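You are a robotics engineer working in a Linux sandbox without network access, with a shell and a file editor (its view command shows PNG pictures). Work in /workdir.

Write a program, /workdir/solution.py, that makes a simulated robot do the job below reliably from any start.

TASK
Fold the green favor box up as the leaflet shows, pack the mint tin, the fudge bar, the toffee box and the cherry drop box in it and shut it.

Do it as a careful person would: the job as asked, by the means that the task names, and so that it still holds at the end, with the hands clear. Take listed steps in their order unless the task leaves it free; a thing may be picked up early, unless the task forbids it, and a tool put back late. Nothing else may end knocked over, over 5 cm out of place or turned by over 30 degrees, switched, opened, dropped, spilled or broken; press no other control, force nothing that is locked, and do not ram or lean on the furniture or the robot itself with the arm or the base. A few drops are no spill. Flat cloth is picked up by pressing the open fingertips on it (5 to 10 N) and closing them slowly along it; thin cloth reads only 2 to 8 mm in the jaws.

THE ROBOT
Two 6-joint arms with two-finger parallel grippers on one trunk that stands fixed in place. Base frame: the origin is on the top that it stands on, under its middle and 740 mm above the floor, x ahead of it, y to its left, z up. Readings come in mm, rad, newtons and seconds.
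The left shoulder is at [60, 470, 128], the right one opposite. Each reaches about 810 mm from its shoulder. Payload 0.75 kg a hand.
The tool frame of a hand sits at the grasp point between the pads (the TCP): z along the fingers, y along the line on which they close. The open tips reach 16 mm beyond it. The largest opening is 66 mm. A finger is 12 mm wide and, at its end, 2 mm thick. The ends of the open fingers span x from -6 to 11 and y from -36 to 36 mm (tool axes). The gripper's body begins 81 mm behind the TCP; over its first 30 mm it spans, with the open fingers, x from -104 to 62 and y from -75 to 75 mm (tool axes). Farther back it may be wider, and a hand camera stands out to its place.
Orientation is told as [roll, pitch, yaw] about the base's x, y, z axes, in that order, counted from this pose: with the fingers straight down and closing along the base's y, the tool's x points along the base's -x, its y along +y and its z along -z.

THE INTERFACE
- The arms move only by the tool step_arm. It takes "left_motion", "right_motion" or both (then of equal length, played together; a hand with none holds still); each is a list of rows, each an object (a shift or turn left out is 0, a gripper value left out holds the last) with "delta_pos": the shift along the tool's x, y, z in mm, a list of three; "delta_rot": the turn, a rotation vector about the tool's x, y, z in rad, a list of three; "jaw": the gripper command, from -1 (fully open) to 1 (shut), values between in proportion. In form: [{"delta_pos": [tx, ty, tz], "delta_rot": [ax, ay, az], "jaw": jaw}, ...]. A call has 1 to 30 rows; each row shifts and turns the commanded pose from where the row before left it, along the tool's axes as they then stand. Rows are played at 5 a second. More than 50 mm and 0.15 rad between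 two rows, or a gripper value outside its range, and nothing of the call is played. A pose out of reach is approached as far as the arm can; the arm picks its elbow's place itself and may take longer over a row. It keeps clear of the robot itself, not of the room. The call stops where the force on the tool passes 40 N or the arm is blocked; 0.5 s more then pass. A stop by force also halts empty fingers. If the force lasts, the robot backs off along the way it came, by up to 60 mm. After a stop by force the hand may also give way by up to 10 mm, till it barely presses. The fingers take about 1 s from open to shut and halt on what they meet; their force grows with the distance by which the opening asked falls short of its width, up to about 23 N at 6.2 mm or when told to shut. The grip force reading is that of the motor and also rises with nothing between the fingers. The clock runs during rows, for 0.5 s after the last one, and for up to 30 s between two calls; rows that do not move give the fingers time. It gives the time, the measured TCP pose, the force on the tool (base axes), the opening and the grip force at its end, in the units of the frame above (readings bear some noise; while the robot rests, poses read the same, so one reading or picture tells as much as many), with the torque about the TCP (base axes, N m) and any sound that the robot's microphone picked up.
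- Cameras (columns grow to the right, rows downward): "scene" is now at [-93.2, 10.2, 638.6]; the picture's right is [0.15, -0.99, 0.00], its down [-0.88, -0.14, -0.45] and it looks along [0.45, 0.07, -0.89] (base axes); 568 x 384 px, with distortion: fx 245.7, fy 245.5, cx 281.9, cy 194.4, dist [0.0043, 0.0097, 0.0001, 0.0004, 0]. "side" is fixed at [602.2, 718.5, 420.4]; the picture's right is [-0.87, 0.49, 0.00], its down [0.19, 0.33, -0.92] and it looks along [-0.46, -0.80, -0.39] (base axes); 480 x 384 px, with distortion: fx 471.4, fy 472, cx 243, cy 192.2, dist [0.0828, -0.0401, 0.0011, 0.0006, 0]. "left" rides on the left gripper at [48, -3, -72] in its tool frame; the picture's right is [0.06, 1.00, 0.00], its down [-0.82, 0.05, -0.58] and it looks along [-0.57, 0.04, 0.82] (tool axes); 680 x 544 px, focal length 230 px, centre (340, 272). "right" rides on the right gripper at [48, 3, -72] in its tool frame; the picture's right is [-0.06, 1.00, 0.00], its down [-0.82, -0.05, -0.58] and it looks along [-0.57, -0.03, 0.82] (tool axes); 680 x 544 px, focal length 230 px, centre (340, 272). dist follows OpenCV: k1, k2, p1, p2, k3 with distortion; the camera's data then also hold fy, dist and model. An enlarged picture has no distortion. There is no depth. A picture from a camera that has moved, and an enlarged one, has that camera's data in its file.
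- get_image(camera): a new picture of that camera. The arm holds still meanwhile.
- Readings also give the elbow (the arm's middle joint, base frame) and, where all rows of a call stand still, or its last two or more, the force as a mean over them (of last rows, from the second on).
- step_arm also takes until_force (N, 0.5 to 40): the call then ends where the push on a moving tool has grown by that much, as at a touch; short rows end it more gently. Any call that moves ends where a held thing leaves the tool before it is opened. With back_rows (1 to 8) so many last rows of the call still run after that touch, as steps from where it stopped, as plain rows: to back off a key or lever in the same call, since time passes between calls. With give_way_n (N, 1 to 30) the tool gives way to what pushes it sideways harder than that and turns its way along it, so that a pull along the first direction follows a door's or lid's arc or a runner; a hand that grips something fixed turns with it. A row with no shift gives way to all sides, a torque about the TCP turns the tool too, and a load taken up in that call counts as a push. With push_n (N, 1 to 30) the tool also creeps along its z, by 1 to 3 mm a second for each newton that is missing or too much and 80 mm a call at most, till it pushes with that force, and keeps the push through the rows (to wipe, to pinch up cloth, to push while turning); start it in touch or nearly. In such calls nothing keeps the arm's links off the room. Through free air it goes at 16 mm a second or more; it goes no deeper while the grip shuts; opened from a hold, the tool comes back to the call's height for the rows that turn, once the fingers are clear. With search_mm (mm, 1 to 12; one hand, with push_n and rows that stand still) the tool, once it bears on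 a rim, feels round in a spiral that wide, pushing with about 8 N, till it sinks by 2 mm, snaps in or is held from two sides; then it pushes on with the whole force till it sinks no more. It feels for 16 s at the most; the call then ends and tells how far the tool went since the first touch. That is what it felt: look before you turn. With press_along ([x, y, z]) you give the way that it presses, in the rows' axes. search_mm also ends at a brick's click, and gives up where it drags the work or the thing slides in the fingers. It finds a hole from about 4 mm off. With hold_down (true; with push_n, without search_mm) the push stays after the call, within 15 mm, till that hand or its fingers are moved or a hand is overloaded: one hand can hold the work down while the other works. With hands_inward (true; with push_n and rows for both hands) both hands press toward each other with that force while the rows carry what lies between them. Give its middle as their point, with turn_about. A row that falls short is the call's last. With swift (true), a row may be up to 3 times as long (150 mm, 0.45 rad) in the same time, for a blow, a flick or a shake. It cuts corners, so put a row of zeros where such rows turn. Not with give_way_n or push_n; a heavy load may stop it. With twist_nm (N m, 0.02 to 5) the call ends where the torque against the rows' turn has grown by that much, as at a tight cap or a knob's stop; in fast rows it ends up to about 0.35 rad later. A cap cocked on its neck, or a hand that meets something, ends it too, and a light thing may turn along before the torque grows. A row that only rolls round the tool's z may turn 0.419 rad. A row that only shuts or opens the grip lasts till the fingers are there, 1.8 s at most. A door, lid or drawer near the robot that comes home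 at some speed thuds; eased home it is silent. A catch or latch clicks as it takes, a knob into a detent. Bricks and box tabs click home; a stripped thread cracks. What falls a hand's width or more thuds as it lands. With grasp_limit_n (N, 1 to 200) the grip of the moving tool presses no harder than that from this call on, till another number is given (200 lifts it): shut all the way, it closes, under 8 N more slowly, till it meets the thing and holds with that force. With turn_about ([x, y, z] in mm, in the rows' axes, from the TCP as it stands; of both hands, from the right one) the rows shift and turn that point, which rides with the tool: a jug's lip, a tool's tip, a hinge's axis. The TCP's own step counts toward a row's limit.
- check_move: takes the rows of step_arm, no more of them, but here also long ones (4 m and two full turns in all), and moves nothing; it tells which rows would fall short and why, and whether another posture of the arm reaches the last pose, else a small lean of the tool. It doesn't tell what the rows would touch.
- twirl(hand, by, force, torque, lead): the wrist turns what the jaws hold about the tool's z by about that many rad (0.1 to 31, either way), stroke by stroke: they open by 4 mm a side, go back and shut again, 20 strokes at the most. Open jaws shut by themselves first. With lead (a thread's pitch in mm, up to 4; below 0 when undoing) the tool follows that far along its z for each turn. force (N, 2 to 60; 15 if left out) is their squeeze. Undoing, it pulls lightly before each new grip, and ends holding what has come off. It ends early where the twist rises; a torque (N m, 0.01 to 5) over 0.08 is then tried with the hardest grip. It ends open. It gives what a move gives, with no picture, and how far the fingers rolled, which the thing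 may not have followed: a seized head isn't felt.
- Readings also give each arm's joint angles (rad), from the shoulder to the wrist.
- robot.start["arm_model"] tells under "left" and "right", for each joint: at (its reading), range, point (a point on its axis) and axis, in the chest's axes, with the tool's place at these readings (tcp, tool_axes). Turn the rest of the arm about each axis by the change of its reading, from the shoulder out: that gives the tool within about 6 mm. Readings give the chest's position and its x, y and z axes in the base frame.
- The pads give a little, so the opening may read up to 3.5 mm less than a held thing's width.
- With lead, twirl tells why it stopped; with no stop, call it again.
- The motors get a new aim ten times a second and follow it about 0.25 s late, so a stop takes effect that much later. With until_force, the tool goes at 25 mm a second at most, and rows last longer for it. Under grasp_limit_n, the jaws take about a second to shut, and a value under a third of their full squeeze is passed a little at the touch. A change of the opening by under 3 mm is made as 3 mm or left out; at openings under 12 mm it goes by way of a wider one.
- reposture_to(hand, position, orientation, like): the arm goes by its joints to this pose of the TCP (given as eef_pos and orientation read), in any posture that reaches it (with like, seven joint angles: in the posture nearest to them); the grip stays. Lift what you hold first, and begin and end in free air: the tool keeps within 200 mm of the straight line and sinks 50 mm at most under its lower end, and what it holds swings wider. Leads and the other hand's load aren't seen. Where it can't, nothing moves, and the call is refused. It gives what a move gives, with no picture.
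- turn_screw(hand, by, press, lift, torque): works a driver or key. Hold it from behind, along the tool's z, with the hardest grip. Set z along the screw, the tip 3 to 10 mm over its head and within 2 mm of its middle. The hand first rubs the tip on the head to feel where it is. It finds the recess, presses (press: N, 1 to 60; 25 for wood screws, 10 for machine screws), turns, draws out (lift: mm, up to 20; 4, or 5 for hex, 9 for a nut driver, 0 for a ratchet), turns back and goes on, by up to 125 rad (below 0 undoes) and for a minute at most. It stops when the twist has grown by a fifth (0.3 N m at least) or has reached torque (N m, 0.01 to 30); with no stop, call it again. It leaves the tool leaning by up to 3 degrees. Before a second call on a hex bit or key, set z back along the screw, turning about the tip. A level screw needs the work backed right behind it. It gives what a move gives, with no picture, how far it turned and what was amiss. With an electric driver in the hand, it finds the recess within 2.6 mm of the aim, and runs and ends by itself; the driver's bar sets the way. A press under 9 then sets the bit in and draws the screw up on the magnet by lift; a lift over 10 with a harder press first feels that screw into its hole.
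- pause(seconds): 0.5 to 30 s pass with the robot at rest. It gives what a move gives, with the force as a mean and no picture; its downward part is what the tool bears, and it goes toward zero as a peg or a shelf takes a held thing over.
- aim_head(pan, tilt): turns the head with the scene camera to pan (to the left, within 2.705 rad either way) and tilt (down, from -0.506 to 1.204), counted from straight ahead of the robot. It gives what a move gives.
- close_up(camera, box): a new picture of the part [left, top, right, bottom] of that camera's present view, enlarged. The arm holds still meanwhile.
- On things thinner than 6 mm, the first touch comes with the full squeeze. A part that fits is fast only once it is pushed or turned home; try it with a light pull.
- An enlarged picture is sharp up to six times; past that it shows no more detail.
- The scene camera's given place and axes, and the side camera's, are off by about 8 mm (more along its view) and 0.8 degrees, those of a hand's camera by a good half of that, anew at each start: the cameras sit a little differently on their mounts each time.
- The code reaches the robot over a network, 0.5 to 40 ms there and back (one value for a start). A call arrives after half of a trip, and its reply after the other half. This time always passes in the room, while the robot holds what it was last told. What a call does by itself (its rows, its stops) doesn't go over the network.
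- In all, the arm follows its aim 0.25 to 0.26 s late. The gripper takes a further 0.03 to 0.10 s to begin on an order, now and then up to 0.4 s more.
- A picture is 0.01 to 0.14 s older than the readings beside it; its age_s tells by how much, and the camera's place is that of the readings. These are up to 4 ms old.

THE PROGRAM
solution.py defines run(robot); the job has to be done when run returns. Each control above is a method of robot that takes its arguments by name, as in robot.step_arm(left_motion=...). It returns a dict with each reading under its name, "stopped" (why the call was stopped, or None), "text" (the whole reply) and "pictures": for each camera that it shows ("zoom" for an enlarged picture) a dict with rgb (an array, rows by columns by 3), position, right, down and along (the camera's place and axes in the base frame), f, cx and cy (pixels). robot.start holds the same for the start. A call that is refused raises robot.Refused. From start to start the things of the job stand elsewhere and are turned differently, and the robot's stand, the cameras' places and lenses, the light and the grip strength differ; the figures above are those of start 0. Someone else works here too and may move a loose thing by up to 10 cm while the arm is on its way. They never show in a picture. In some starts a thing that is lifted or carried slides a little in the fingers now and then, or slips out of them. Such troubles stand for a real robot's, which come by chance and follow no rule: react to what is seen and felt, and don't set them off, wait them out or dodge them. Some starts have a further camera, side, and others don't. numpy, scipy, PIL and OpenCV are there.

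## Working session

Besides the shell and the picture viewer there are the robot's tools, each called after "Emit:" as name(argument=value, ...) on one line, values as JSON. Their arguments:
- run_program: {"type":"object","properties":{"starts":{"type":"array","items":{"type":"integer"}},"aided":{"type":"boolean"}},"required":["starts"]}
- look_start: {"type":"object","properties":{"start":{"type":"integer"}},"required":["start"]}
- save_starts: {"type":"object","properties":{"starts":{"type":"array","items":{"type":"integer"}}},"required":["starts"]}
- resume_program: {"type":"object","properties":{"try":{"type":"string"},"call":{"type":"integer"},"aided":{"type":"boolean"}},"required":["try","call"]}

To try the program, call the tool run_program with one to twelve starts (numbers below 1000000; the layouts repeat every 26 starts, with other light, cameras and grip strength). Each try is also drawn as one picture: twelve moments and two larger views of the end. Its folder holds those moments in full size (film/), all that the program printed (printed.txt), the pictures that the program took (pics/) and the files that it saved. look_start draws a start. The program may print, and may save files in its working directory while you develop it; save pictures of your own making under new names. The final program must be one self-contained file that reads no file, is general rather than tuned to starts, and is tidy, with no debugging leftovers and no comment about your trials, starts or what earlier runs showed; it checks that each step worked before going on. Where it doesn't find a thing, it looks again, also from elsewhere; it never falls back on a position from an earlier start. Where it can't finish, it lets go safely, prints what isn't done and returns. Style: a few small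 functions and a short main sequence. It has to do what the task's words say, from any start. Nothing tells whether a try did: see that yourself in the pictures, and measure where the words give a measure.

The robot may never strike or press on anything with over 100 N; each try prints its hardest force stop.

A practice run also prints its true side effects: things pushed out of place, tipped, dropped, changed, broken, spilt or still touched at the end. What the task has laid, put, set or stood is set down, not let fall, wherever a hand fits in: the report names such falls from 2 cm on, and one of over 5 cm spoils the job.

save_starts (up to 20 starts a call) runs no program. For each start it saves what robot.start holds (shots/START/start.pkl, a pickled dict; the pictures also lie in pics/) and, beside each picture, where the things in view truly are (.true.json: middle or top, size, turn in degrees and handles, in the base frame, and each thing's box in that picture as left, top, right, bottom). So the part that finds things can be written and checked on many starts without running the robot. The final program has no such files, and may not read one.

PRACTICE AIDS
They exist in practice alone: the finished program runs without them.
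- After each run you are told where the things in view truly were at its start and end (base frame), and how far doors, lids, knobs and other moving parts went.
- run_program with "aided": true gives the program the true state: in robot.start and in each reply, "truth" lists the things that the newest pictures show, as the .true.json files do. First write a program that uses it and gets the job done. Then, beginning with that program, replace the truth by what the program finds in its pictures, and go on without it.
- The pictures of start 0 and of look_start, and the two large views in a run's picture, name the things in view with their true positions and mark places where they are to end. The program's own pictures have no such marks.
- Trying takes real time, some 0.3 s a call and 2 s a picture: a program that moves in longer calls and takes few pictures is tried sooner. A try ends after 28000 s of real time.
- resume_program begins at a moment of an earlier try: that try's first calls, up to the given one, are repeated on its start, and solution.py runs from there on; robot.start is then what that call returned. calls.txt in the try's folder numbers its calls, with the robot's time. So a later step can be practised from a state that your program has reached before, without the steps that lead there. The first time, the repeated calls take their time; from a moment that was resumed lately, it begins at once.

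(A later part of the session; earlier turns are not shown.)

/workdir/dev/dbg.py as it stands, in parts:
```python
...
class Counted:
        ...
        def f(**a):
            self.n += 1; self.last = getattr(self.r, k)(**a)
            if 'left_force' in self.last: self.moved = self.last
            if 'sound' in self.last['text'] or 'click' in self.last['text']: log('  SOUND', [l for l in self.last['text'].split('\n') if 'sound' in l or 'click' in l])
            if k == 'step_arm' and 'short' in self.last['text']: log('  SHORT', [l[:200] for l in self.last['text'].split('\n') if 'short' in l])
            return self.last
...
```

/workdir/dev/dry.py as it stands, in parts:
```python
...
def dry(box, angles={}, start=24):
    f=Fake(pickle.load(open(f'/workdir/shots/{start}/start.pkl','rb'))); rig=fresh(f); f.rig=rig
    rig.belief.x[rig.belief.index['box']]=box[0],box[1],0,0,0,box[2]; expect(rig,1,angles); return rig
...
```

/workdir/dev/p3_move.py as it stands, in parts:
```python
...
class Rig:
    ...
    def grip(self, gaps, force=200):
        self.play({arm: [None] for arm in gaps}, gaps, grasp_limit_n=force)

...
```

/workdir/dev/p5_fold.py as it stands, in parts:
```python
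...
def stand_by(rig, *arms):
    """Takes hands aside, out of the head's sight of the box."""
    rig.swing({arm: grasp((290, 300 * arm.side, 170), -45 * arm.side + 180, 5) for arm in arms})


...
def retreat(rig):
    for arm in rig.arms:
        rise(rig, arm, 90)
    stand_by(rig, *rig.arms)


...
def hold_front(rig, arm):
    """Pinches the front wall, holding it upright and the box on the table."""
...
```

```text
truly, at the start (base frame, mm): green favor box middle [241.0, -69.0, 2.0], turned 115.0 degrees; mint tin middle [166.0, -320.0, 9.0], turned -142.0 degrees; green favor box inside top [237.0, -71.0, 3.0], turned 115.0 degrees; fudge bar middle [268.0, -502.0, 9.0], turned -46.0 degrees; toffee box middle [283.0, 327.0, 9.0], turned 91.0 degrees; cherry drop box middle [113.0, 264.0, 9.0], turned 177.0 degrees; green favor box front wall middle [313.0, -35.0, 2.0], turned to 0.0 degrees (shut 90.0, open 0.0); green favor box right front ear middle [264.0, 67.0, 2.0], turned to -0.0 degrees (shut 90.0, open 0.0); green favor box left inner wall middle [317.0, -231.0, 2.0], turned to 0.0 degrees (shut 90.0, open 0.0); green favor box right outer wall middle [189.0, 39.0, 2.0], turned to -0.0 degrees (shut 90.0, open 0.0); green favor box left wall top middle [305.0, -205.0, 2.0], turned to 0.0 degrees (shut 90.0, open 0.0); green favor box left front ear middle [361.0, -138.0, 2.0], turned to -0.0 degrees (shut 90.0, open 0.0); green favor box right wall top middle [177.0, 66.0, 2.0], turned to 0.0 degrees (shut 90.0, open 0.0); green favor box left outer wall middle [292.0, -178.0, 2.0], turned to -0.0 degrees (shut 90.0, open 0.0); green favor box right inner wall middle [164.0, 93.0, 2.0], turned to 0.0 degrees (shut 90.0, open 0.0); green favor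 box left back ear middle [218.0, -206.0, 2.0], turned to 0.0 degrees (shut 90.0, open 0.0)
truly, at the end (base frame, mm): green favor box middle [252.0, -5.0, 2.0], turned -92.0 degrees; mint tin middle [282.0, -50.0, 12.0], turned -92.0 degrees; green favor box inside top [256.0, -5.0, 3.0], turned -92.0 degrees; fudge bar middle [287.0, 30.0, 12.0], turned 88.0 degrees; toffee box middle [245.0, 38.0, 12.0], turned 88.0 degrees; cherry drop box middle [239.0, -42.0, 12.0], turned 88.0 degrees; green favor box right wall top middle [249.0, -95.0, 55.0], turned to 90.5 degrees (shut 90.0, open 0.0); green favor box left wall top middle [255.0, 85.0, 55.0], turned to 89.7 degrees (shut 90.0, open 0.0); green favor box right back ear middle [279.0, -96.0, 26.0], turned to 89.5 degrees (shut 90.0, open 0.0); green favor box right outer wall middle [249.0, -98.0, 28.0], turned to 89.5 degrees (shut 90.0, open 0.0); green favor box left outer wall middle [255.0, 89.0, 28.0], turned to 89.5 degrees (shut 90.0, open 0.0); green favor box left back ear middle [285.0, 84.0, 26.0], turned to 89.5 degrees (shut 90.0, open 0.0); green favor box right inner wall middle [249.0, -91.0, 28.0], turned to 88.7 degrees (shut 90.0, open 0.0); green favor box right lid wing middle [249.0, -87.0, 33.0], turned to 88.8 degrees (shut 90.0, open 0.0); green favor box left inner wall middle [255.0, 82.0, 29.0], turned to 89.5 degrees (shut 90.0, open 0.0); green favor box left lid wing middle [255.0, 78.0, 33.0], turned to 88.8 degrees (shut 90.0, open 0.0)
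truly, parts that move: green favor box front wall turns from 90 (shut) to 0 (open) degrees: 0 at the start, 0 to 147.6 on the way, 89.1 at the end; green favor box right front ear turns from 90 (shut) to 0 (open) degrees: -0 at the start, -31.1 to 152.6 on the way, 89.5 at the end; green favor box left inner wall turns from 90 (shut) to 0 (open) degrees: 0 at the start, 0 to 108.8 on the way, 89.5 at the end; green favor box right outer wall turns from 90 (shut) to 0 (open) degrees: -0 at the start, -0 to 90.5 on the way, 89.5 at the end; green favor box left wall top turns from 90 (shut) to 0 (open) degrees: 0 at the start, 0 to 99 on the way, 89.7 at the end; green favor box left front ear turns from 90 (shut) to 0 (open) degrees: -0 at the start, -31.1 to 155.5 on the way, 89.5 at the end; green favor box right wall top turns from 90 (shut) to 0 (open) degrees: 0 at the start, 0 to 98.8 on the way, 90.5 at the end; green favor box left outer wall turns from 90 (shut) to 0 (open) degrees: -0 at the start, -0 to 90.5 on the way, 89.5 at the end
The box is folded, packed and shut.

start 613452: the program ran to its end; ended at 829 s after 591 calls; force stops 0; side effects: none; picture: runs/089_start613452/film.png
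truly, at the start (base frame, mm): green favor box middle [201.0, 6.0, 2.0], turned 121.0 degrees; mint tin middle [87.0, -304.0, 9.0], turned 114.0 degrees; green favor box inside top [197.0, 4.0, 3.0], turned 121.0 degrees; fudge bar middle [207.0, -343.0, 9.0], turned -148.0 degrees; toffee box middle [214.0, 378.0, 9.0], turned -158.0 degrees; cherry drop box middle [81.0, 330.0, 9.0], turned -154.0 degrees; green favor box left inner wall middle [292.0, -149.0, 2.0], turned to 0.0 degrees (shut 90.0, open 0.0); green favor box left wall top middle [277.0, -123.0, 2.0], turned to 0.0 degrees (shut 90.0, open 0.0); green favor box left front ear middle [326.0, -52.0, 2.0], turned to -0.0 degrees (shut 90.0, open 0.0); green favor box left outer wall middle [262.0, -98.0, 2.0], turned to -0.0 degrees (shut 90.0, open 0.0); green favor box right front ear middle [211.0, 144.0, 2.0], turned to -0.0 degrees (shut 90.0, open 0.0); green favor box front wall middle [270.0, 47.0, 2.0], turned to 0.0 degrees (shut 90.0, open 0.0); green favor box left back ear middle [190.0, -132.0, 2.0], turned to 0.0 degrees (shut 90.0, open 0.0); green favor box right outer wall middle [139.0, 109.0, 2.0], turned to -0.0 degrees (shut 90.0, open 0.0); green favor box right wall top middle [124.0, 135.0, 2.0], turned to 0.0 degrees (shut 90.0, open 0.0); green favor box right inner wall middle [109.0, 160.0, 2.0], turned to 0.0 degrees (shut 90.0, open 0.0)
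truly, at the end (base frame, mm): green favor box middle [250.0, 2.0, 2.0], turned -93.0 degrees; mint tin middle [279.0, -46.0, 12.0], turned 87.0 degrees; green favor box inside top [254.0, 2.0, 3.0], turned -93.0 degrees; fudge bar middle [286.0, 38.0, 12.0], turned -93.0 degrees; toffee box middle [242.0, 44.0, 12.0], turned -93.0 degrees; cherry drop box middle [237.0, -35.0, 12.0], turned -93.0 degrees; green favor box left wall top middle [255.0, 92.0, 54.0], turned to 91.5 degrees (shut 90.0, open 0.0); green favor box right wall top middle [246.0, -88.0, 55.0], turned to 89.8 degrees (shut 90.0, open 0.0); green favor box left outer wall middle [255.0, 95.0, 28.0], turned to 89.5 degrees (shut 90.0, open 0.0); green favor box left back ear middle [285.0, 90.0, 26.0], turned to 89.5 degrees (shut 90.0, open 0.0); green favor box left inner wall middle [255.0, 88.0, 28.0], turned to 87.8 degrees (shut 90.0, open 0.0); green favor box left lid wing middle [255.0, 84.0, 33.0], turned to 88.8 degrees (shut 90.0, open 0.0); green favor box left front ear middle [224.0, 93.0, 27.0], turned to 89.5 degrees (shut 90.0, open 0.0); green favor box right back ear middle [276.0, -90.0, 26.0], turned to 89.5 degrees (shut 90.0, open 0.0); green favor box right outer wall middle [246.0, -92.0, 28.0], turned to 89.5 degrees (shut 90.0, open 0.0); green favor box right inner wall middle [246.0, -84.0, 29.0], turned to 89.4 degrees (shut 90.0, open 0.0)
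truly, parts that move: green favor box left inner wall turns from 90 (shut) to 0 (open) degrees: 0 at the start, 0 to 109.7 on the way, 87.8 at the end; green favor box left wall top turns from 90 (shut) to 0 (open) degrees: 0 at the start, 0 to 99.2 on the way, 91.5 at the end; green favor box left front ear turns from 90 (shut) to 0 (open) degrees: -0 at the start, -70.7 to 154.6 on the way, 89.5 at the end; green favor box left outer wall turns from 90 (shut) to 0 (open) degrees: -0 at the start, -0 to 90.5 on the way, 89.5 at the end; green favor box right front ear turns from 90 (shut) to 0 (open) degrees: -0 at the start, -70.7 to 152 on the way, 89.5 at the end; green favor box front wall turns from 90 (shut) to 0 (open) degrees: 0 at the start, 0 to 158.5 on the way, 89 at the end; green favor box left back ear turns from 90 (shut) to 0 (open) degrees: 0 at the start, -40.7 to 148.9 on the way, 89.5 at the end; green favor box right outer wall turns from 90 (shut) to 0 (open) degrees: -0 at the start, -0 to 90.5 on the way, 89.5 at the end
Trouble: the toffee box had to be drawn clear first
Trouble: the mint tin had to be drawn clear first
Trouble: the cherry drop box had to be drawn clear first
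The box is folded, packed and shut.

start 707107: the program ran to its end; ended at 805 s after 525 calls; force stops 0; side effects: none; picture: runs/089_start707107/film.png
truly, at the start (base frame, mm): green favor box middle [264.0, -20.0, 2.0], turned 66.0 degrees; mint tin middle [285.0, -310.0, 9.0], turned -92.0 degrees; green favor box inside top [260.0, -18.0, 3.0], turned 66.0 degrees; fudge bar middle [313.0, -438.0, 9.0], turned -135.0 degrees; toffee box middle [54.0, 249.0, 9.0], turned -58.0 degrees; cherry drop box middle [202.0, 362.0, 9.0], turned -98.0 degrees; green favor box right front ear middle [382.0, 52.0, 2.0], turned to -0.0 degrees (shut 90.0, open 0.0); green favor box right outer wall middle [312.0, 90.0, 2.0], turned to -0.0 degrees (shut 90.0, open 0.0); green favor box right wall top middle [325.0, 117.0, 2.0], turned to 0.0 degrees (shut 90.0, open 0.0); green favor box right inner wall middle [336.0, 144.0, 2.0], turned to 0.0 degrees (shut 90.0, open 0.0); green favor box right back ear middle [237.0, 116.0, 2.0], turned to 0.0 degrees (shut 90.0, open 0.0); green favor box left front ear middle [290.0, -156.0, 2.0], turned to -0.0 degrees (shut 90.0, open 0.0); green favor box front wall middle [337.0, -53.0, 2.0], turned to 0.0 degrees (shut 90.0, open 0.0); green favor box left outer wall middle [215.0, -130.0, 2.0], turned to -0.0 degrees (shut 90.0, open 0.0); green favor box left wall top middle [203.0, -157.0, 2.0], turned to 0.0 degrees (shut 90.0, open 0.0); green favor box left inner wall middle [191.0, -184.0, 2.0], turned to 0.0 degrees (shut 90.0, open 0.0)
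truly, at the end (base frame, mm): green favor box middle [243.0, -6.0, 2.0], turned -93.0 degrees; mint tin middle [273.0, -51.0, 12.0], turned -93.0 degrees; green favor box inside top [247.0, -6.0, 3.0], turned -93.0 degrees; fudge bar middle [280.0, 30.0, 12.0], turned -93.0 degrees; toffee box middle [237.0, 36.0, 12.0], turned -92.0 degrees; cherry drop box middle [230.0, -43.0, 12.0], turned -92.0 degrees; green favor box right wall top middle [239.0, -96.0, 55.0], turned to 90.2 degrees (shut 90.0, open 0.0); green favor box left wall top middle [247.0, 84.0, 54.0], turned to 91.3 degrees (shut 90.0, open 0.0); green favor box right back ear middle [269.0, -98.0, 26.0], turned to 89.5 degrees (shut 90.0, open 0.0); green favor box right outer wall middle [239.0, -100.0, 28.0], turned to 89.5 degrees (shut 90.0, open 0.0); green favor box left outer wall middle [247.0, 87.0, 28.0], turned to 89.5 degrees (shut 90.0, open 0.0); green favor box right lid wing middle [239.0, -89.0, 35.0], turned to 88.7 degrees (shut 90.0, open 0.0); green favor box right inner wall middle [239.0, -93.0, 29.0], turned to 89.1 degrees (shut 90.0, open 0.0); green favor box left back ear middle [277.0, 82.0, 26.0], turned to 89.5 degrees (shut 90.0, open 0.0); green favor box left lid wing middle [246.0, 76.0, 35.0], turned to 88.7 degrees (shut 90.0, open 0.0); green favor box left inner wall middle [247.0, 80.0, 28.0], turned to 87.9 degrees (shut 90.0, open 0.0)
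truly, parts that move: green favor box right front ear turns from 90 (shut) to 0 (open) degrees: -0 at the start, -24.8 to 154 on the way, 89.5 at the end; green favor box right outer wall turns from 90 (shut) to 0 (open) degrees: -0 at the start, -0 to 90.5 on the way, 89.5 at the end; green favor box right wall top turns from 90 (shut) to 0 (open) degrees: 0 at the start, 0 to 98.4 on the way, 90.2 at the end; green favor box right inner wall turns from 90 (shut) to 0 (open) degrees: 0 at the start, 0 to 110.5 on the way, 89.1 at the end; green favor box right back ear turns from 90 (shut) to 0 (open) degrees: 0 at the start, -73.8 to 151.5 on the way, 89.5 at the end; green favor box left front ear turns from 90 (shut) to 0 (open) degrees: -0 at the start, -24.8 to 155.3 on the way, 89.5 at the end; green favor box front wall turns from 90 (shut) to 0 (open) degrees: 0 at the start, 0 to 145.1 on the way, 89 at the end; green favor box left outer wall turns from 90 (shut) to 0 (open) degrees: -0 at the start, -0 to 90.5 on the way, 89.5 at the end
Trouble: the cherry drop box had to be drawn clear first
The box is folded, packed and shut.

start 987654: the program ran to its end; ended at 794 s after 536 calls; force stops 0; side effects: none; picture: runs/089_start987654/film.png
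truly, at the start (base frame, mm): green favor box middle [190.0, 52.0, 2.0], turned 119.0 degrees; mint tin middle [116.0, -332.0, 9.0], turned -158.0 degrees; green favor box inside top [186.0, 50.0, 3.0], turned 119.0 degrees; fudge bar middle [81.0, -241.0, 9.0], turned 50.0 degrees; toffee box middle [260.0, 279.0, 9.0], turned 176.0 degrees; cherry drop box middle [133.0, 328.0, 9.0], turned 146.0 degrees; green favor box left front ear middle [314.0, -9.0, 2.0], turned to -0.0 degrees (shut 90.0, open 0.0); green favor box left inner wall middle [277.0, -105.0, 2.0], turned to 0.0 degrees (shut 90.0, open 0.0); green favor box left wall top middle [263.0, -79.0, 2.0], turned to 0.0 degrees (shut 90.0, open 0.0); green favor box left outer wall middle [248.0, -53.0, 2.0], turned to -0.0 degrees (shut 90.0, open 0.0); green favor box front wall middle [260.0, 91.0, 2.0], turned to 0.0 degrees (shut 90.0, open 0.0); green favor box left back ear middle [176.0, -86.0, 2.0], turned to 0.0 degrees (shut 90.0, open 0.0); green favor box right front ear middle [204.0, 190.0, 2.0], turned to -0.0 degrees (shut 90.0, open 0.0); green favor box back wall middle [119.0, 13.0, 2.0], turned to -0.0 degrees (shut 90.0, open 0.0); green favor box left lid wing middle [99.0, -115.0, 2.0], turned to 0.0 degrees (shut 90.0, open 0.0); green favor box right outer wall middle [131.0, 157.0, 2.0], turned to -0.0 degrees (shut 90.0, open 0.0)
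truly, at the end (base frame, mm): green favor box middle [233.0, -5.0, 2.0], turned -92.0 degrees; mint tin middle [263.0, -50.0, 12.0], turned -93.0 degrees; green favor box inside top [237.0, -5.0, 3.0], turned -92.0 degrees; fudge bar middle [269.0, 29.0, 12.0], turned 88.0 degrees; toffee box middle [225.0, 35.0, 12.0], turned -92.0 degrees; cherry drop box middle [218.0, -40.0, 12.0], turned 88.0 degrees; green favor box right wall top middle [229.0, -95.0, 55.0], turned to 89.6 degrees (shut 90.0, open 0.0); green favor box left wall top middle [237.0, 85.0, 55.0], turned to 89.7 degrees (shut 90.0, open 0.0); green favor box right back ear middle [259.0, -96.0, 26.0], turned to 89.5 degrees (shut 90.0, open 0.0); green favor box right outer wall middle [229.0, -98.0, 28.0], turned to 89.5 degrees (shut 90.0, open 0.0); green favor box left outer wall middle [237.0, 89.0, 28.0], turned to 89.5 degrees (shut 90.0, open 0.0); green favor box right inner wall middle [230.0, -91.0, 29.0], turned to 89.7 degrees (shut 90.0, open 0.0); green favor box left back ear middle [267.0, 84.0, 26.0], turned to 89.5 degrees (shut 90.0, open 0.0); green favor box right lid wing middle [230.0, -87.0, 33.0], turned to 88.8 degrees (shut 90.0, open 0.0); green favor box left inner wall middle [237.0, 82.0, 29.0], turned to 89.5 degrees (shut 90.0, open 0.0); green favor box left lid wing middle [236.0, 78.0, 33.0], turned to 88.8 degrees (shut 90.0, open 0.0)
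truly, parts that move: green favor box left front ear turns from 90 (shut) to 0 (open) degrees: -0 at the start, -39 to 154.8 on the way, 89.5 at the end; green favor box left inner wall turns from 90 (shut) to 0 (open) degrees: 0 at the start, 0 to 110.2 on the way, 89.5 at the end; green favor box left wall top turns from 90 (shut) to 0 (open) degrees: 0 at the start, 0 to 99.2 on the way, 89.7 at the end; green favor box left outer wall turns from 90 (shut) to 0 (open) degrees: -0 at the start, -0 to 90.5 on the way, 89.5 at the end; green favor box front wall turns from 90 (shut) to 0 (open) degrees: 0 at the start, 0 to 149.4 on the way, 89.1 at the end; green favor box left back ear turns from 90 (shut) to 0 (open) degrees: 0 at the start, -40.5 to 150.8 on the way, 89.5 at the end; green favor box right front ear turns from 90 (shut) to 0 (open) degrees: -0 at the start, -39 to 156 on the way, 89.5 at the end; green favor box back wall turns from 90 (shut) to 0 (open) degrees: -0 at the start, -0.7 to 159 on the way, 91.4 at the end
Trouble: the mint tin had to be drawn clear first
Trouble: the cherry drop box had to be drawn clear first
The box is folded, packed and shut.
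```

```bash
cd /workdir; sed -n 166,220p solution.py; sed -n 545,760p solution.py
```

```text
# ---------------------------------------------------------------- the arms

HANDS = ('left', 'right')
SIDE = {'left': 1, 'right': -1}
JOINTS = [0, 1, 3, 4, 5, 6]
FINGERTIP = pose((3.5, 0, 16.4))
# The outline of a finger's end as its camera sees it: outer edge, end, inner edge (fingertip frame, shut).
FINGER_END = np.array([(9.6, 2.1, -15.6), (5.1, 0, -0.6), (-5.05, 0, -0.6), (-9.55, 1.0, -15.6)])
OPEN = 66.0


def read_tool(reply, hand):
    axes = Rotation.from_euler('xyz', reply[hand + '_orientation']).as_matrix() @ np.diag([-1.0, 1, -1])
    return pose(reply[hand + '_eef_pos'], axes)


class Chain:
    """An arm's kinematics as its motors see them."""

    def __init__(self, start, hand):
        model, chest = start['arm_model'][hand], np.array(start['chest position'])
        self.rest, self.range = np.array(model['at'])[JOINTS], np.array(model['range'])[JOINTS]
        self.points = np.array(model['point'])[JOINTS] + chest
        self.axes = np.array([unit(model['axis'][j]) for j in JOINTS])
        self.tool = pose(model['tcp'] + chest, Rotation.from_matrix(np.transpose(model['tool_axes'])).as_matrix())

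    def links(self, q):
        T, moved = np.eye(4), []
        for axis, point, angle in zip(self.axes, self.points, np.degrees(q - self.rest)):
            T = T @ turn(axis, angle, point)
            moved.append(T)
        return np.array(moved)

    def forward(self, q):
        return self.links(q)[-1] @ self.tool

    def jacobian(self, q):
        links = self.links(q)
        axes = np.einsum('jab,jb->ja', links[:, :3, :3], self.axes)
        points = np.einsum('jab,jb->ja', links[:, :3, :3], self.points) + links[:, :3, 3]
        return np.vstack([np.cross(axes, (links[-1] @ self.tool)[:3, 3] - points).T, axes.T])

    def solve(self, goal, q, forward=None):
        """The joint angles next to q at which forward gives the goal, and by how much that is missed."""
        forward, scale = forward or self.forward, np.array([1, 1, 1, 200, 200, 200])
        for _ in range(60):
            T = forward(q)
            error = np.r_[goal[:3, 3] - T[:3, 3], rotvec(goal[:3, :3] @ T[:3, :3].T)] * scale
            if np.abs(error).max() < 0.02:
                break
            J = self.jacobian(q) * scale[:, None]
            step = np.linalg.solve(J.T @ J + 4 * np.eye(6), J.T @ error)
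            q = q + step * min(1, 0.3 / np.abs(step).max())
        return q, np.abs(error).max()

# ---------------------------------------------------------------- moving

STIFFNESS = np.array([60, 265, 227, 78, 37, 10.4])
FRICTION = np.array([4, 16, 10, 4, 5, 4]) * 1e-3


def grasp(tip, bearing, lean, roll=0):
    """A pose of the fingertips. The hand leans from upright toward a bearing. At roll 0 the fingers close
    across that bearing, with the camera underneath."""
    return pose(tip) @ turn(Z, bearing) @ turn(Y, lean) @ turn(Z, roll) @ turn(X, 180)


class Arm:
    """Plans in true poses of the fingertips and leads the soft joints by what their friction holds back."""

    def __init__(self, start, hand, belief):
        self.hand, self.side, self.belief, self.chain = hand, SIDE[hand], belief, belief.chains[hand]
        self.mount = np.linalg.inv(read_tool(start, hand) @ FINGERTIP) @ Picture(start['pictures'][hand]).told
        self.sag, self.calibrated, self.taken_from = np.zeros(3), False, None
        self.read(start)
        self.let_be()

    def read(self, reply):
        rough = np.array(reply[self.hand + '_joint angles'])[JOINTS]
        self.q = self.chain.solve(read_tool(reply, self.hand), rough)[0]
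        self.gap = reply[self.hand + '_finger_gap']

    def let_be(self):
        """Takes the measured pose as the commanded one, as the robot does at the start and after a stop."""
        self.aim, self.command = self.q.copy(), self.chain.forward(self.q)
        self.heading, self.bias, self.push = np.zeros(6), np.zeros(6), np.zeros(3)

    def tip(self, q=None):
        return self.belief.fingertip(self.hand, self.q if q is None else q)

    @property
    def goal(self):
        return self.tip(self.aim)

    @property
    def is_aside(self):
        return self.goal[2, 3] > 160 and abs(self.goal[1, 3]) > 280

    @property
    def facing(self):
        """The sign of the box's y on this arm's side."""
        return self.side if self.belief.box()[0, 0] > 0 else -self.side

    def at(self, tip, bearing, lean, roll=0, lower=0):
        """A grasp in the box frame, told as for the left hand and mirrored for the right. With the gap
        between the fingers given as lower, the point is that of the lower finger."""
        s = self.facing
        return self.belief.box() @ grasp(np.multiply(tip, (1, s, 1)), s * bearing, lean, s * roll) \
            @ pose((0, -s * np.sign(roll) * lower / 2, 0))

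    def joints_for(self, goal, q):
        q, miss = self.chain.solve(goal, q, self.tip)
        if miss > 1 or (q < self.chain.range[:, 0] + 0.02).any() or (q > self.chain.range[:, 1] - 0.02).any():
            raise Failed(f'the {self.hand} hand cannot reach {np.round(goal[:3, 3])}')
        return q

    def posture_for(self, goal):
        """The joint angles for a goal with the forearm turned least."""
        found = []
        for bend, roll in ((1, 0), (1, 2), (1, -2), (-1, 0), (-1, 2), (-1, -2)):
            try:
                found.append(self.joints_for(goal, np.r_[self.chain.rest[:3], 0, bend, roll]))
            except Failed:
                pass
        if not found:
            raise Failed(f'the {self.hand} hand cannot reach {np.round(goal[:3, 3])}')
        return min(found, key=lambda q: abs(q[3]) + (q[4] < 0))

    def row(self, q, push):
        """The row that takes the joints to q, with the fingertips pushing with a force (N) on what they touch."""
        self.heading = np.clip(self.heading + (q - self.aim) / 1e-3, -1, 1)
        self.bias *= np.exp(-np.abs(q - self.aim) / 0.04)
        self.aim, self.push = q, push
        strain = self.chain.jacobian(q)[:3].T @ push / 1000 / STIFFNESS
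        self.heading = np.clip(self.heading + 0.3 * strain / FRICTION, -1, 1)
        lag = FRICTION * self.heading
        reach = np.hypot(*(apply(self.chain.forward(q), (0, 0, -100)) - self.chain.points[1])[:2])
        lag[1] += (reach - 330) * (2.2e-5 * self.heading[1] - 5.5e-5)
        command = pose(-self.sag) @ self.chain.forward(q + lag + self.bias + strain)
        step = np.linalg.inv(self.command) @ command
        self.command = command
        return {'delta_pos': step[:3, 3].tolist(), 'delta_rot': rotvec(step).tolist()}


class Rig:
    def __init__(self, robot):
        self.robot, self.reply = robot, robot.start
        self.belief = Belief({hand: Chain(robot.start, hand) for hand in HANDS})
        self.arms = self.left, self.right = [Arm(robot.start, hand, self.belief) for hand in HANDS]
        self.scene = Picture(robot.start['pictures']['scene'])
        self.edge, self.ends, self.gains, self.sweets, self.packed, self.clicks = None, None, {}, {}, {}, 0

    def both(self, value):
        return dict.fromkeys(self.arms, value)

    def nearer(self, place):
        return self.left if place[1] > 0 else self.right

    def call(self, control, **arguments):
        self.reply = getattr(self.robot, control)(**arguments)
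        self.clicks += self.reply['text'].count('click')
        for arm in self.arms if control in ('step_arm', 'pause') else ():
            arm.read(self.reply)
        return self.reply

    def play(self, plans, gap=None, **options):
        """Plays each arm's list of joint angles and pushes. Card that slips from the fingers is no cause to stop."""
        gap, slips = gap or {}, 0
        while any(plans.values()):
            rows = {arm: [arm.row(*step) if step else {} for step in plan[:30]] for arm, plan in plans.items()}
            for arm in gap:
                rows[arm][0]['jaw'] = 1 - 2 * gap[arm] / OPEN
            stop = self.call('step_arm', **{arm.hand + '_motion': rows[arm] for arm in rows}, **options)['stopped']
            done = 30
            if 'short by' in self.reply['text']:
                stop = 'the pose is out of reach'
            if stop:
                for arm in self.arms:
                    arm.let_be()
                slips += 1
                if 'left the tool' not in stop or slips > 3 or any(arm.taken_from is not None for arm in plans):
                    raise Failed('a move was stopped: ' + stop)
                done = int(re.search(r'row (\d+)', stop)[1]) - 1
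            plans = {arm: plan[done:] for arm, plan in plans.items()}

    def move(self, paths, speed=120, gap=None, push=None):
        """Leads each arm through its list of poses, at a speed in mm/s. The fingers go to their gap at
        once; the push (N, per arm) is reached by the end of the first stretch."""
        plans = {arm: [(arm.aim, arm.push)] for arm in paths}
        for goals in zip(*paths.values()):
            starts = [arm.tip(plan[-1][0]) for arm, plan in plans.items()]
            pushes = [(plan[-1][1], np.array((push or {}).get(arm, (0, 0, 0)), float)) for arm, plan in plans.items()]
            span = max(max(np.linalg.norm(b[:3, 3] - a[:3, 3]) * 5 / speed,
                           np.linalg.norm(rotvec(a.T @ b)) / min(0.09, speed / 700), np.linalg.norm(g - f) / 2.5)
                       for a, b, (f, g) in zip(starts, goals, pushes))
            count = max(1, int(np.ceil(span - 0.1)))
            for share in np.arange(1, count + 1) / count:
                for (arm, plan), a, b, (f, g) in zip(plans.items(), starts, goals, pushes):
                    plan.append((arm.joints_for(between(a, b, share), plan[-1][0]), f + share * (g - f)))
        self.play({arm: plan[1:] for arm, plan in plans.items()}, gap)

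    def swing(self, goals, gap=None):
        """Takes arms by their joints to poses in free air, and learns there how far they sag."""
        ways = {arm: np.linspace(arm.aim, arm.posture_for(goal), 41) for arm, goal in goals.items()}
        steps = [np.linalg.inv(arm.tip(p)) @ arm.tip(q) for arm, way in ways.items() for p, q in zip(way, way[1:])]
        count = int(np.ceil(40 * max(max(np.linalg.norm(T[:3, 3]) / 30, np.linalg.norm(rotvec(T)) / 0.1)
                                     for T in steps)))
        count = max(count, *(int(np.abs(way[-1] - way[0]).max() / 0.14) + 1 for way in ways.values()))
        self.play({arm: [(q, np.zeros(3)) for q in np.linspace(way[0], way[-1], count + 1)[1:]]
                   for arm, way in ways.items()}, gap)
        for arm in goals:
            arm.sag = np.clip(arm.sag + 0.3 * (arm.tip() - arm.goal)[:3, 3], -8, 8)

    def clear(self, arm, goals):
        """Whether the arm passes through these poses without meeting the robot itself."""
        way = list(np.linspace(arm.aim, arm.posture_for(goals[0]), 9)[1:])
        for goal in goals[1:]:
            way.append(arm.joints_for(goal, way[-1]))
        poses = [arm.command] + [arm.chain.forward(q) for q in way]
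        steps = [np.linalg.inv(a) @ b for a, b in zip(poses, poses[1:])]
        rows = [{'delta_pos': step[:3, 3].tolist(), 'delta_rot': rotvec(step).tolist()} for step in steps]
        return 'fall short' not in self.call('check_move', **{arm.hand + '_motion': rows})['text']

    def settle(self, *arms, within=0.7):
        """Corrects the commands of hands in free air till they stand at their goals."""
        for _ in range(5):
            off = [arm for arm in arms if np.linalg.norm((arm.tip() - arm.goal)[:3, 3]) > within]
            if not off:
                return
            for arm in off:
                error = arm.aim - arm.q
                matters = np.linalg.norm(arm.chain.jacobian(arm.q)[:3], axis=0) * np.abs(error) > within / 2
                back = matters & (error * arm.heading < 0)
                arm.heading = np.where(back, np.sign(error), arm.heading)
                bias = np.where(back, -0.35 * FRICTION * arm.heading, arm.bias + 0.9 * error * matters)
                arm.bias = bias.clip(-0.04, 0.04)
            self.play({arm: [(arm.aim, arm.push)] for arm in off})

    def upthrust(self, arm):
        return self.reply[arm.hand + '_force'][2]

    def grip(self, gaps, force=200):
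        self.play({arm: [None] for arm in gaps}, gaps, grasp_limit_n=force)

    def wait(self, seconds):
        self.call('pause', seconds=seconds)

    def picture(self, camera, box=None):
        """A new picture, enlarged to a box if one is given. A camera's first one sets its colour balance."""
        if box is None:
            data = self.call('get_image', camera=camera)['pictures'][camera]
        else:
            data = self.call('close_up', camera=camera, box=box.tolist())['pictures']['zoom']
        if camera not in self.gains:
            self.gains[camera] = balance(data['rgb'])
        return Picture(data, self.gains[camera])

    def hand_view(self, arm):
        return View(self.belief, self.picture(arm.hand), arm)

    def scene_view(self, points=None, margin=6):
        """The head's picture, enlarged to the part that shows the points if any are given."""
        if points is None:
            return View(self.belief, self.picture('scene'))
        pixels = self.scene.project(self.scene.told @ nudge(self.belief['scene']), np.array(points, float))
        size = np.array(self.scene.rgb.shape[1::-1])
        box = np.r_[np.clip(pixels.min(0) - margin, 0, size - 20), np.clip(pixels.max(0) + margin, 20, size)]
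        return View(self.belief, self.picture('scene', box))


# ---------------------------------------------------------------- getting ready
```

View /workdir/runs/089_start456123/film.png

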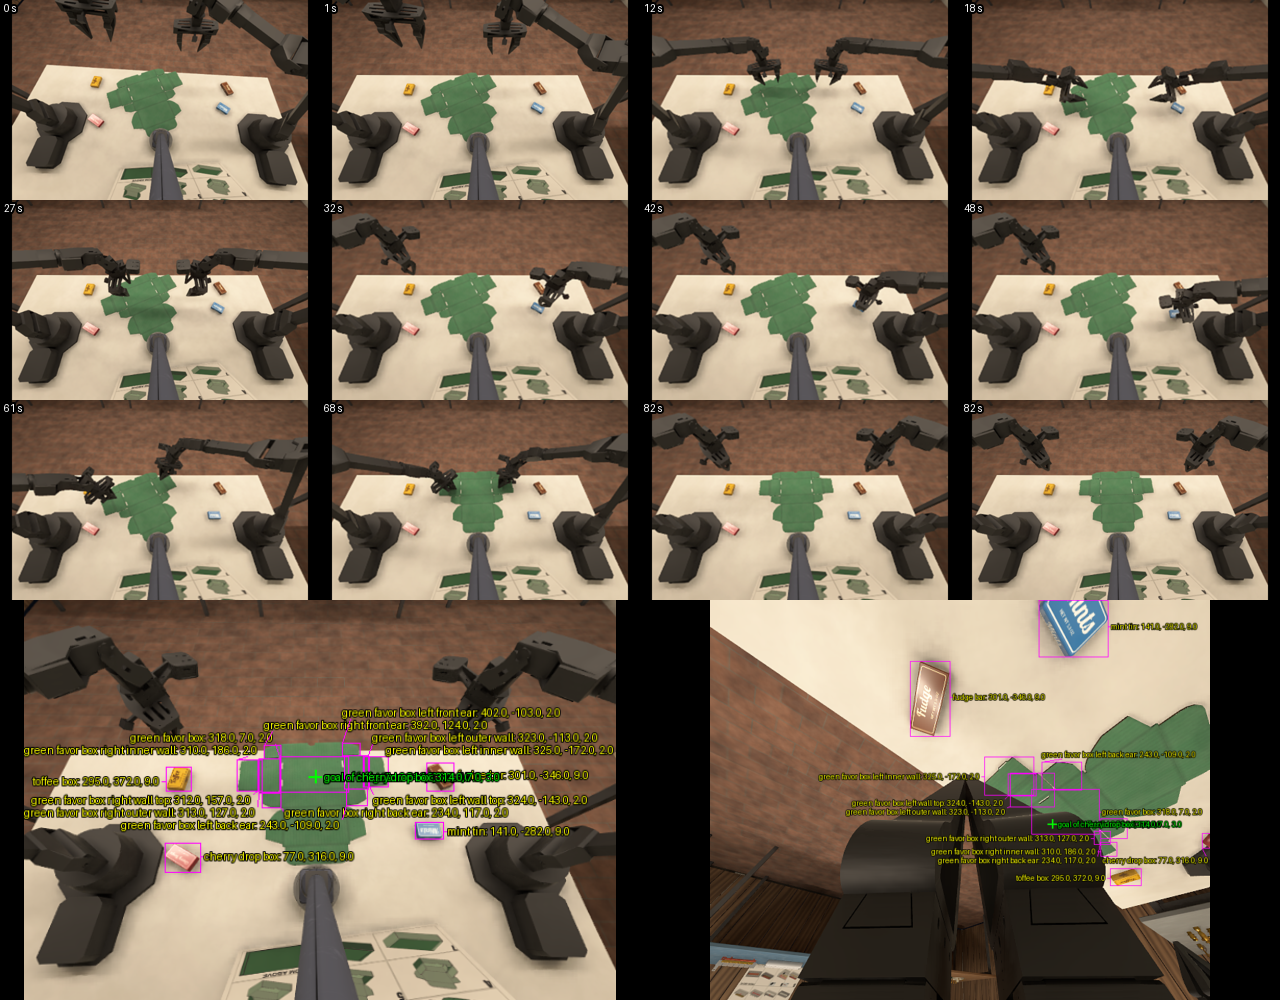

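```bash
cd /workdir; cat dev/dry.py | head -60; cat dev/layouts.py | head -30; grep -h "edge" runs/08[45]*/log.txt | head -20; grep -n "edge" solution.py | grep -v '"""' | grep "rig.edge"
```

```text
# dry run: a fake robot that follows commands exactly; checks reach, joint limits and the clearance of swings
import pickle, sys, numpy as np, glob
src=''.join(open(f).read() for f in sorted(glob.glob('/workdir/dev/p[0-9]_*.py'))+['/workdir/dev/dbg.py'])
import os; os.chdir('/workdir/tmp')
__name__='__main__'
exec(src)
class Fake:
    class Refused(Exception): pass
    def __init__(s, start): s.start=start; s.rig=None; s.t=0
    def rep(s, dt=0):
        s.t+=dt; r={'stopped':None,'text':'','time_s':s.t}
        for a in s.rig.arms:
            T=a.chain.forward(a.aim); r[a.hand+'_eef_pos']=T[:3,3]; r[a.hand+'_orientation']=Rotation.from_matrix(T[:3,:3]@np.diag([-1.,1,-1])).as_euler('xyz')
            r[a.hand+'_joint angles']=np.insert(a.aim,2,0); r[a.hand+'_finger_gap']=GAP[a.hand]; r[a.hand+'_force']=[0,0,0]
        return r
    def step_arm(s, **k):
        for h in HANDS:
            for r in k.get(h+'_motion',[]):
                if 'jaw' in r: GAP[h]=max(2,(1-r['jaw'])*33)
                if np.linalg.norm(r.get('delta_pos',0))>50 or np.linalg.norm(r.get('delta_rot',0))>0.15: print('ROW TOO LONG',h,r)
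        return s.rep(0.5+0.2*len([v for kk,v in k.items() if 'motion' in kk][0]))
    def pause(s, seconds): return s.rep(seconds)
    def check_move(s, **k): return {'text':'ok'}
GAP={'left':66,'right':66}
def look(*a,**k): return 1
def snap(rig, tag='', *a, **k): state(rig,tag)
full=snap
VERBOSE=True
def state(rig, tag=''):
    if VERBOSE: print(f'{tag:10s} t{rig.reply["time_s"]:.0f}', *[f"{a.hand[0]} q{np.round(np.degrees(a.aim)).astype(int)}" for a in rig.arms])
def ckpt(*a): pass
TRAY = {'front':90,'back':90}
for m_ in '+-': TRAY.update({'front ear'+m_:90,'back ear'+m_:90,'outer'+m_:89.5,'top'+m_:81,'inner'+m_:98})
def dry(box, angles={}, start=24):
    f=Fake(pickle.load(open(f'/workdir/shots/{start}/start.pkl','rb'))); rig=fresh(f); f.rig=rig
    rig.belief.x[rig.belief.index['box']]=box[0],box[1],0,0,0,box[2]; expect(rig,1,angles); return rig
exec(sys.stdin.read())
import json, numpy as np, pickle
def layout(k):
    th={}
    for c in ('scene','left','right','side'):
        try:
            for t in json.load(open(f'/workdir/shots/{k}/pics/000_{c}.true.json'))['things']: th[t['name']]=t
        except FileNotFoundError: pass
    b=th['green favor box']
    return (*b['centre'][:2], b['yaw']-90), {n:np.array([*th[n]['centre'][:2],th[n]['yaw']]) for n in ('mint tin','fudge bar','toffee box','cherry drop box')}
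scene [230.  -40.2   0.    0.    0.  -34.3] edge 404.0 [-700.  596.]
scene [189.9  -5.5  -0.    0.    0.   -9.4] edge 344.0 [-698.  596.]
scene [270.9  -3.4  -0.    0.    0.  -29.6] edge 398.0 [-698.  596.]
scene [224.2  26.9  -0.   -0.    0.    9.7] edge 402.0 [-600.  696.]
scene [ 216.  -124.6   -0.    -0.     0.    -5. ] edge 346.0 [-758.  540.]
scene [252.2  56.1   0.   -0.    0.    6.9] edge 408.0 [-598.  700.]
scene [229.9 -39.3   0.    0.    0.  -34.4] edge 404.0 [-698.  600.]
scene [271.1  -2.8  -0.    0.    0.  -29.5] edge 398.0 [-698.  596.]
scene [270.4  -2.1  -0.    0.    0.  -29.5] edge 398.0 [-696.  598.]
scene [223.7 -13.7   0.    0.    0.    2.6] edge 350.0 [-652.  648.]
scene [238.6 -70.7   0.   -0.    0.   25.5] edge 350.0 [-744.  552.]
scene [187.9  -6.1   0.    0.    0.   -9.2] edge 344.0 [-702.  598.]
scene [ 216.  -124.9   -0.    -0.     0.    -5.1] edge 346.0 [-754.  542.]
800:    rig.edge = find_edge(view, (380, 0), 0, (180, 420))[0]
801:    rig.ends = [find_edge(view, (rig.edge - 60, 660 * side), 90 * side, (124, 50))[1] for side in (-1, 1)]
909:        if near(rig, rig.edge - OVERHANG, 0, 4):
911:        box, goal = rig.belief.box(), pose((rig.edge - OVERHANG, 0, 0))
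915:        rig.belief.x[rig.belief.index['box']] = rig.edge - OVERHANG, 0, 0, 0, 0, 0
921:    return near(rig, rig.edge - OVERHANG, 0, 5)
958:    arm, goal = rig.left, (rig.edge - OVERHANG - 4, 0, -180)
974:    return near(rig, rig.edge - OVERHANG - 4, -180, 10)
1183:    yield [rig.scene_view([(x, arm.side * y, 0) for x in (-40, rig.edge) for y in (40, 580)]) for arm in rig.arms]
1196:    return (-50 < place[0] < rig.edge and rig.ends[0] < place[1] < rig.ends[1]
1233:    square, turned = (rig.edge - OVERHANG, 0, 0), (rig.edge - OVERHANG - 4, 0, -180)
1251:    grid = [(x, arm.side * y) for x in range(15, int(rig.edge) - 44, 10) for y in range(180, 560, 10)]
```

```bash
cd /workdir; cat > /tmp/reach.py <<'E'
VERBOSE=False
def log(*a): pass
def pinch(rig,*arms): rig.grip({arm:0 for arm in arms})
def near(*a): return True
def ok(stage, edge, dy, dyaw):
    front={'front':90,'front ear+':-20,'front ear-':-20}
    back={**front,'back':88,'lid':-42,'back ear+':-35,'back ear-':-35}
    if stage=='square': rig=dry((edge-82,dy,dyaw)); f=square_up
    if stage=='front': rig=dry((edge-82,dy,dyaw)); f=raise_front
    if stage=='turn': rig=dry((edge-82,dy,dyaw),front); f=turn_round
    if stage=='back': rig=dry((edge-86,dy,-180+dyaw),front); f=raise_back
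    if stage=='hold': rig=dry((edge-86,dy,-180+dyaw),back); f=lambda r: hold_front(r,r.left)
    rig.edge=edge
    try:
        stand_by(rig,*rig.arms); f(rig); retreat(rig); return None
    except Failed as e: return str(e)
def limit(stage,dy,dyaw,lo=360,hi=520):
    why=''
    while hi-lo>2:
        m=(lo+hi)/2; r=ok(stage,m,dy,dyaw)
        if r: hi=m; why=r
        else: lo=m
    return round(lo),why
E
(cat /tmp/reach.py; cat <<'E'
for st in ('square','front','turn','back','hold'):
    for dy,dyaw in ((0,0),(10,4),(-10,-4),(10,-4)):
        print(st,dy,dyaw,limit(st,dy,dyaw))
E
) | timeout 560 python3 dev/dry.py
```

```text
square 0 0 (519, '')
square 10 4 (519, '')
square -10 -4 (519, '')
square 10 -4 (519, '')
front 0 0 (419, 'the right hand cannot reach [477. -35.  62.]')
front 10 4 (391, 'the right hand cannot reach [452. -15.  62.]')
front -10 -4 (445, 'the right hand cannot reach [500. -55.  62.]')
front 10 -4 (434, 'the right hand cannot reach [489. -35.  62.]')
turn 0 0 (471, 'the left hand cannot reach [444.  32.  90.]')
turn 10 4 (478, 'the left hand cannot reach [339. -32. 101.]')
turn -10 -4 (454, 'the left hand cannot reach [429.  18.  90.]')
turn 10 -4 (476, 'the left hand cannot reach [452.  38.  90.]')
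back 0 0 (446, 'the right hand cannot reach [531. -98.  -3.]')
back 10 4 (418, 'the right hand cannot reach [509. -76.  -3.]')
back -10 -4 (472, 'the left hand cannot reach [371. -49. 114.]')
back 10 -4 (470, 'the right hand cannot reach [ 548. -100.   -3.]')
hold 0 0 (519, '')
hold 10 4 (519, '')
hold -10 -4 (519, '')
hold 10 -4 (519, '')
```

```bash
cd /workdir; for f in runs/08[2-5]*/log.txt runs/07[0-9]*/log.txt; do awk '/CKPT square/{print "sq", last} /CKPT turned/{print "tu", last} /^look/{last=$0}' $f 2>/dev/null; done | sed 's/look \[[^]]*\]//' | sort | awk '{print}' | cut -c1-60 | paste - - - | head -30; sed -n 1228,1256p solution.py
```

```text
sq  0.54 [266.5   0.9   0.4] {}	sq  0.57 [264.8  -0.2   0. ] {}	sq  0.57 [323.    0.3  -0.8] {}
sq  0.6 [327.3  -0.4   0.1] {}	sq  0.61 [262.1  -6.    0.4] {}	sq  0.62 [318.4  -3.5   1.2] {}
sq  0.62 [323.7  -0.2  -0.5] {}	sq  0.63 [268.2   0.8   0.1] {}	sq  0.67 [262.7  -4.8   0.1] {}
sq  0.7 [268.3   0.3  -0. ] {}	sq  0.7 [318.5   0.2  -0.3] {}	sq  0.76 [318.8   0.4  -0.4] {}
sq  0.78 [263.8   0.2  -0.3] {}	sq  0.79 [227.4  -0.7  -1.4] {}	tu  0.32 [ 265.4    1.2 -179.8] {}
tu  0.44 [ 316.2    2.5 -179.5] {}	tu  0.46 [ 265.2    3.4 -179.5] {}	tu  0.46 [ 269.4    2.  -180. ] {}
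tu  0.49 [ 322.6    2.8 -179.2] {}	tu  0.51 [ 320.5   -1.5 -178.6] {}	tu  0.53 [ 263.6   -2.7 -179.9] {}
tu  0.54 [ 266.7    2.8 -179.7] {}	tu  0.54 [ 312.6    2.6 -179.6] {}	tu  0.55 [ 318.6    2.4 -179.1] {}
tu  0.56 [ 264.9   -1.3 -179.3] {}	tu  0.59 [ 260.5    1.  -180. ] {}	tu  0.63 [ 312.7    4.5 -179.8] {}
    return np.vstack([apply(pose((x, y, 0)) @ turn(Z, yaw), EDGE_POINT[::3]) for x, y, yaw in way])


def swept(rig):
    """Points of the table that the card and the folding hands will pass over."""
    square, turned = (rig.edge - OVERHANG, 0, 0), (rig.edge - OVERHANG - 4, 0, -180)
    now = rig.belief['box'][[0, 1, 5]]
    way = [*np.linspace(now, square, 6), *half_turn(square, turned), *np.linspace(turned, HOME, 4)]
    hands = [(HOME[0] + x, side * y, 0) for x in (-37, 13) for side in (1, -1) for y in range(200, 360, 25)]
    return np.vstack([card_at(way), hands])


def room(name, place, points):
    """The distance between a sweet's outline and the nearest of the points."""
    local = apply(np.linalg.inv(over(place, 0)), points)[:, :2]
    return np.linalg.norm(np.maximum(np.abs(local) - np.array(SWEETS[name][:2]) / 2, 0), axis=1).min()


def free_spot(rig, arm, name, bearing, points):
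    """The nearest place in easy reach where a sweet has room."""
    rings = [(*(place[:2] + polar((0, 0), 45, angle)), 0) for other, place in rig.sweets.items() if other != name
             for angle in range(0, 360, 30)]
    points = np.vstack([points, *rings])
    grid = [(x, arm.side * y) for x in range(15, int(rig.edge) - 44, 10) for y in range(180, 560, 10)]
    spots = [np.array([*at, bearing]) for at in grid if np.hypot(*(at - arm.chain.points[0][:2])) > 205]
    now = rig.sweets[name]
    return min(spots, key=lambda spot: np.hypot(*(spot - now)[:2]) - 100 * min(room(name, spot, points), 25))
```

```bash
cd /workdir; (cat /tmp/reach.py; cat <<'E'
from multiprocessing import Pool
jobs=[(st,dy,dyaw) for st in ('front','turn','back') for dy in (-15,-25,-35,-45) for dyaw in (-4,4)]
def job(j): return j, limit(*j, lo=400, hi=500)
with Pool(4) as p:
    for j,r in p.map(job,jobs): print(j,r)
E
) | timeout 560 python3 dev/dry.py; nproc
```

```text
('front', -15, -4) (448, 'the right hand cannot reach [504. -60.  62.]')
('front', -15, 4) (406, 'the right hand cannot reach [467. -40.  62.]')
('front', -25, -4) (453, 'the right hand cannot reach [509. -70.  62.]')
('front', -25, 4) (412, 'the right hand cannot reach [473. -50.  62.]')
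('front', -35, -4) (458, 'the right hand cannot reach [514. -80.  62.]')
('front', -35, 4) (417, 'the right hand cannot reach [478. -60.  62.]')
('front', -45, -4) (462, 'the right hand cannot reach [518. -90.  62.]')
('front', -45, 4) (423, 'the right hand cannot reach [484. -70.  62.]')
('turn', -15, -4) (447, 'the left hand cannot reach [423.  13.  90.]')
('turn', -15, 4) (459, 'the left hand cannot reach [430.  21.  75.]')
('turn', -25, -4) (433, 'the left hand cannot reach [408.   4.  75.]')
('turn', -25, 4) (447, 'the left hand cannot reach [418.  11.  75.]')
('turn', -35, -4) (420, 'the left hand cannot reach [396.  -7.  90.]')
('turn', -35, 4) (436, 'the left hand cannot reach [407.   1.  90.]')
('turn', -45, -4) (406, 'the left hand cannot reach [382. -17.  90.]')
('turn', -45, 4) (422, 'the left hand cannot reach [393.  -9.  90.]')
('back', -15, -4) (462, 'the left hand cannot reach [361. -54. 114.]')
('back', -15, 4) (425, 'the right hand cannot reach [ 517. -101.   -3.]')
('back', -25, -4) (439, 'the left hand cannot reach [338. -64. 114.]')
('back', -25, 4) (409, 'the left hand cannot reach [314. -66. 114.]')
('back', -35, -4) (414, 'the left hand cannot reach [313. -74. 114.]')
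('back', -35, 4) (400, 'the left hand cannot reach [304. -76.  94.]')
('back', -45, -4) (400, 'the left hand cannot reach [299. -84. 114.]')
('back', -45, 4) (400, 'the left hand cannot reach [304. -86.  78.]')
2
```

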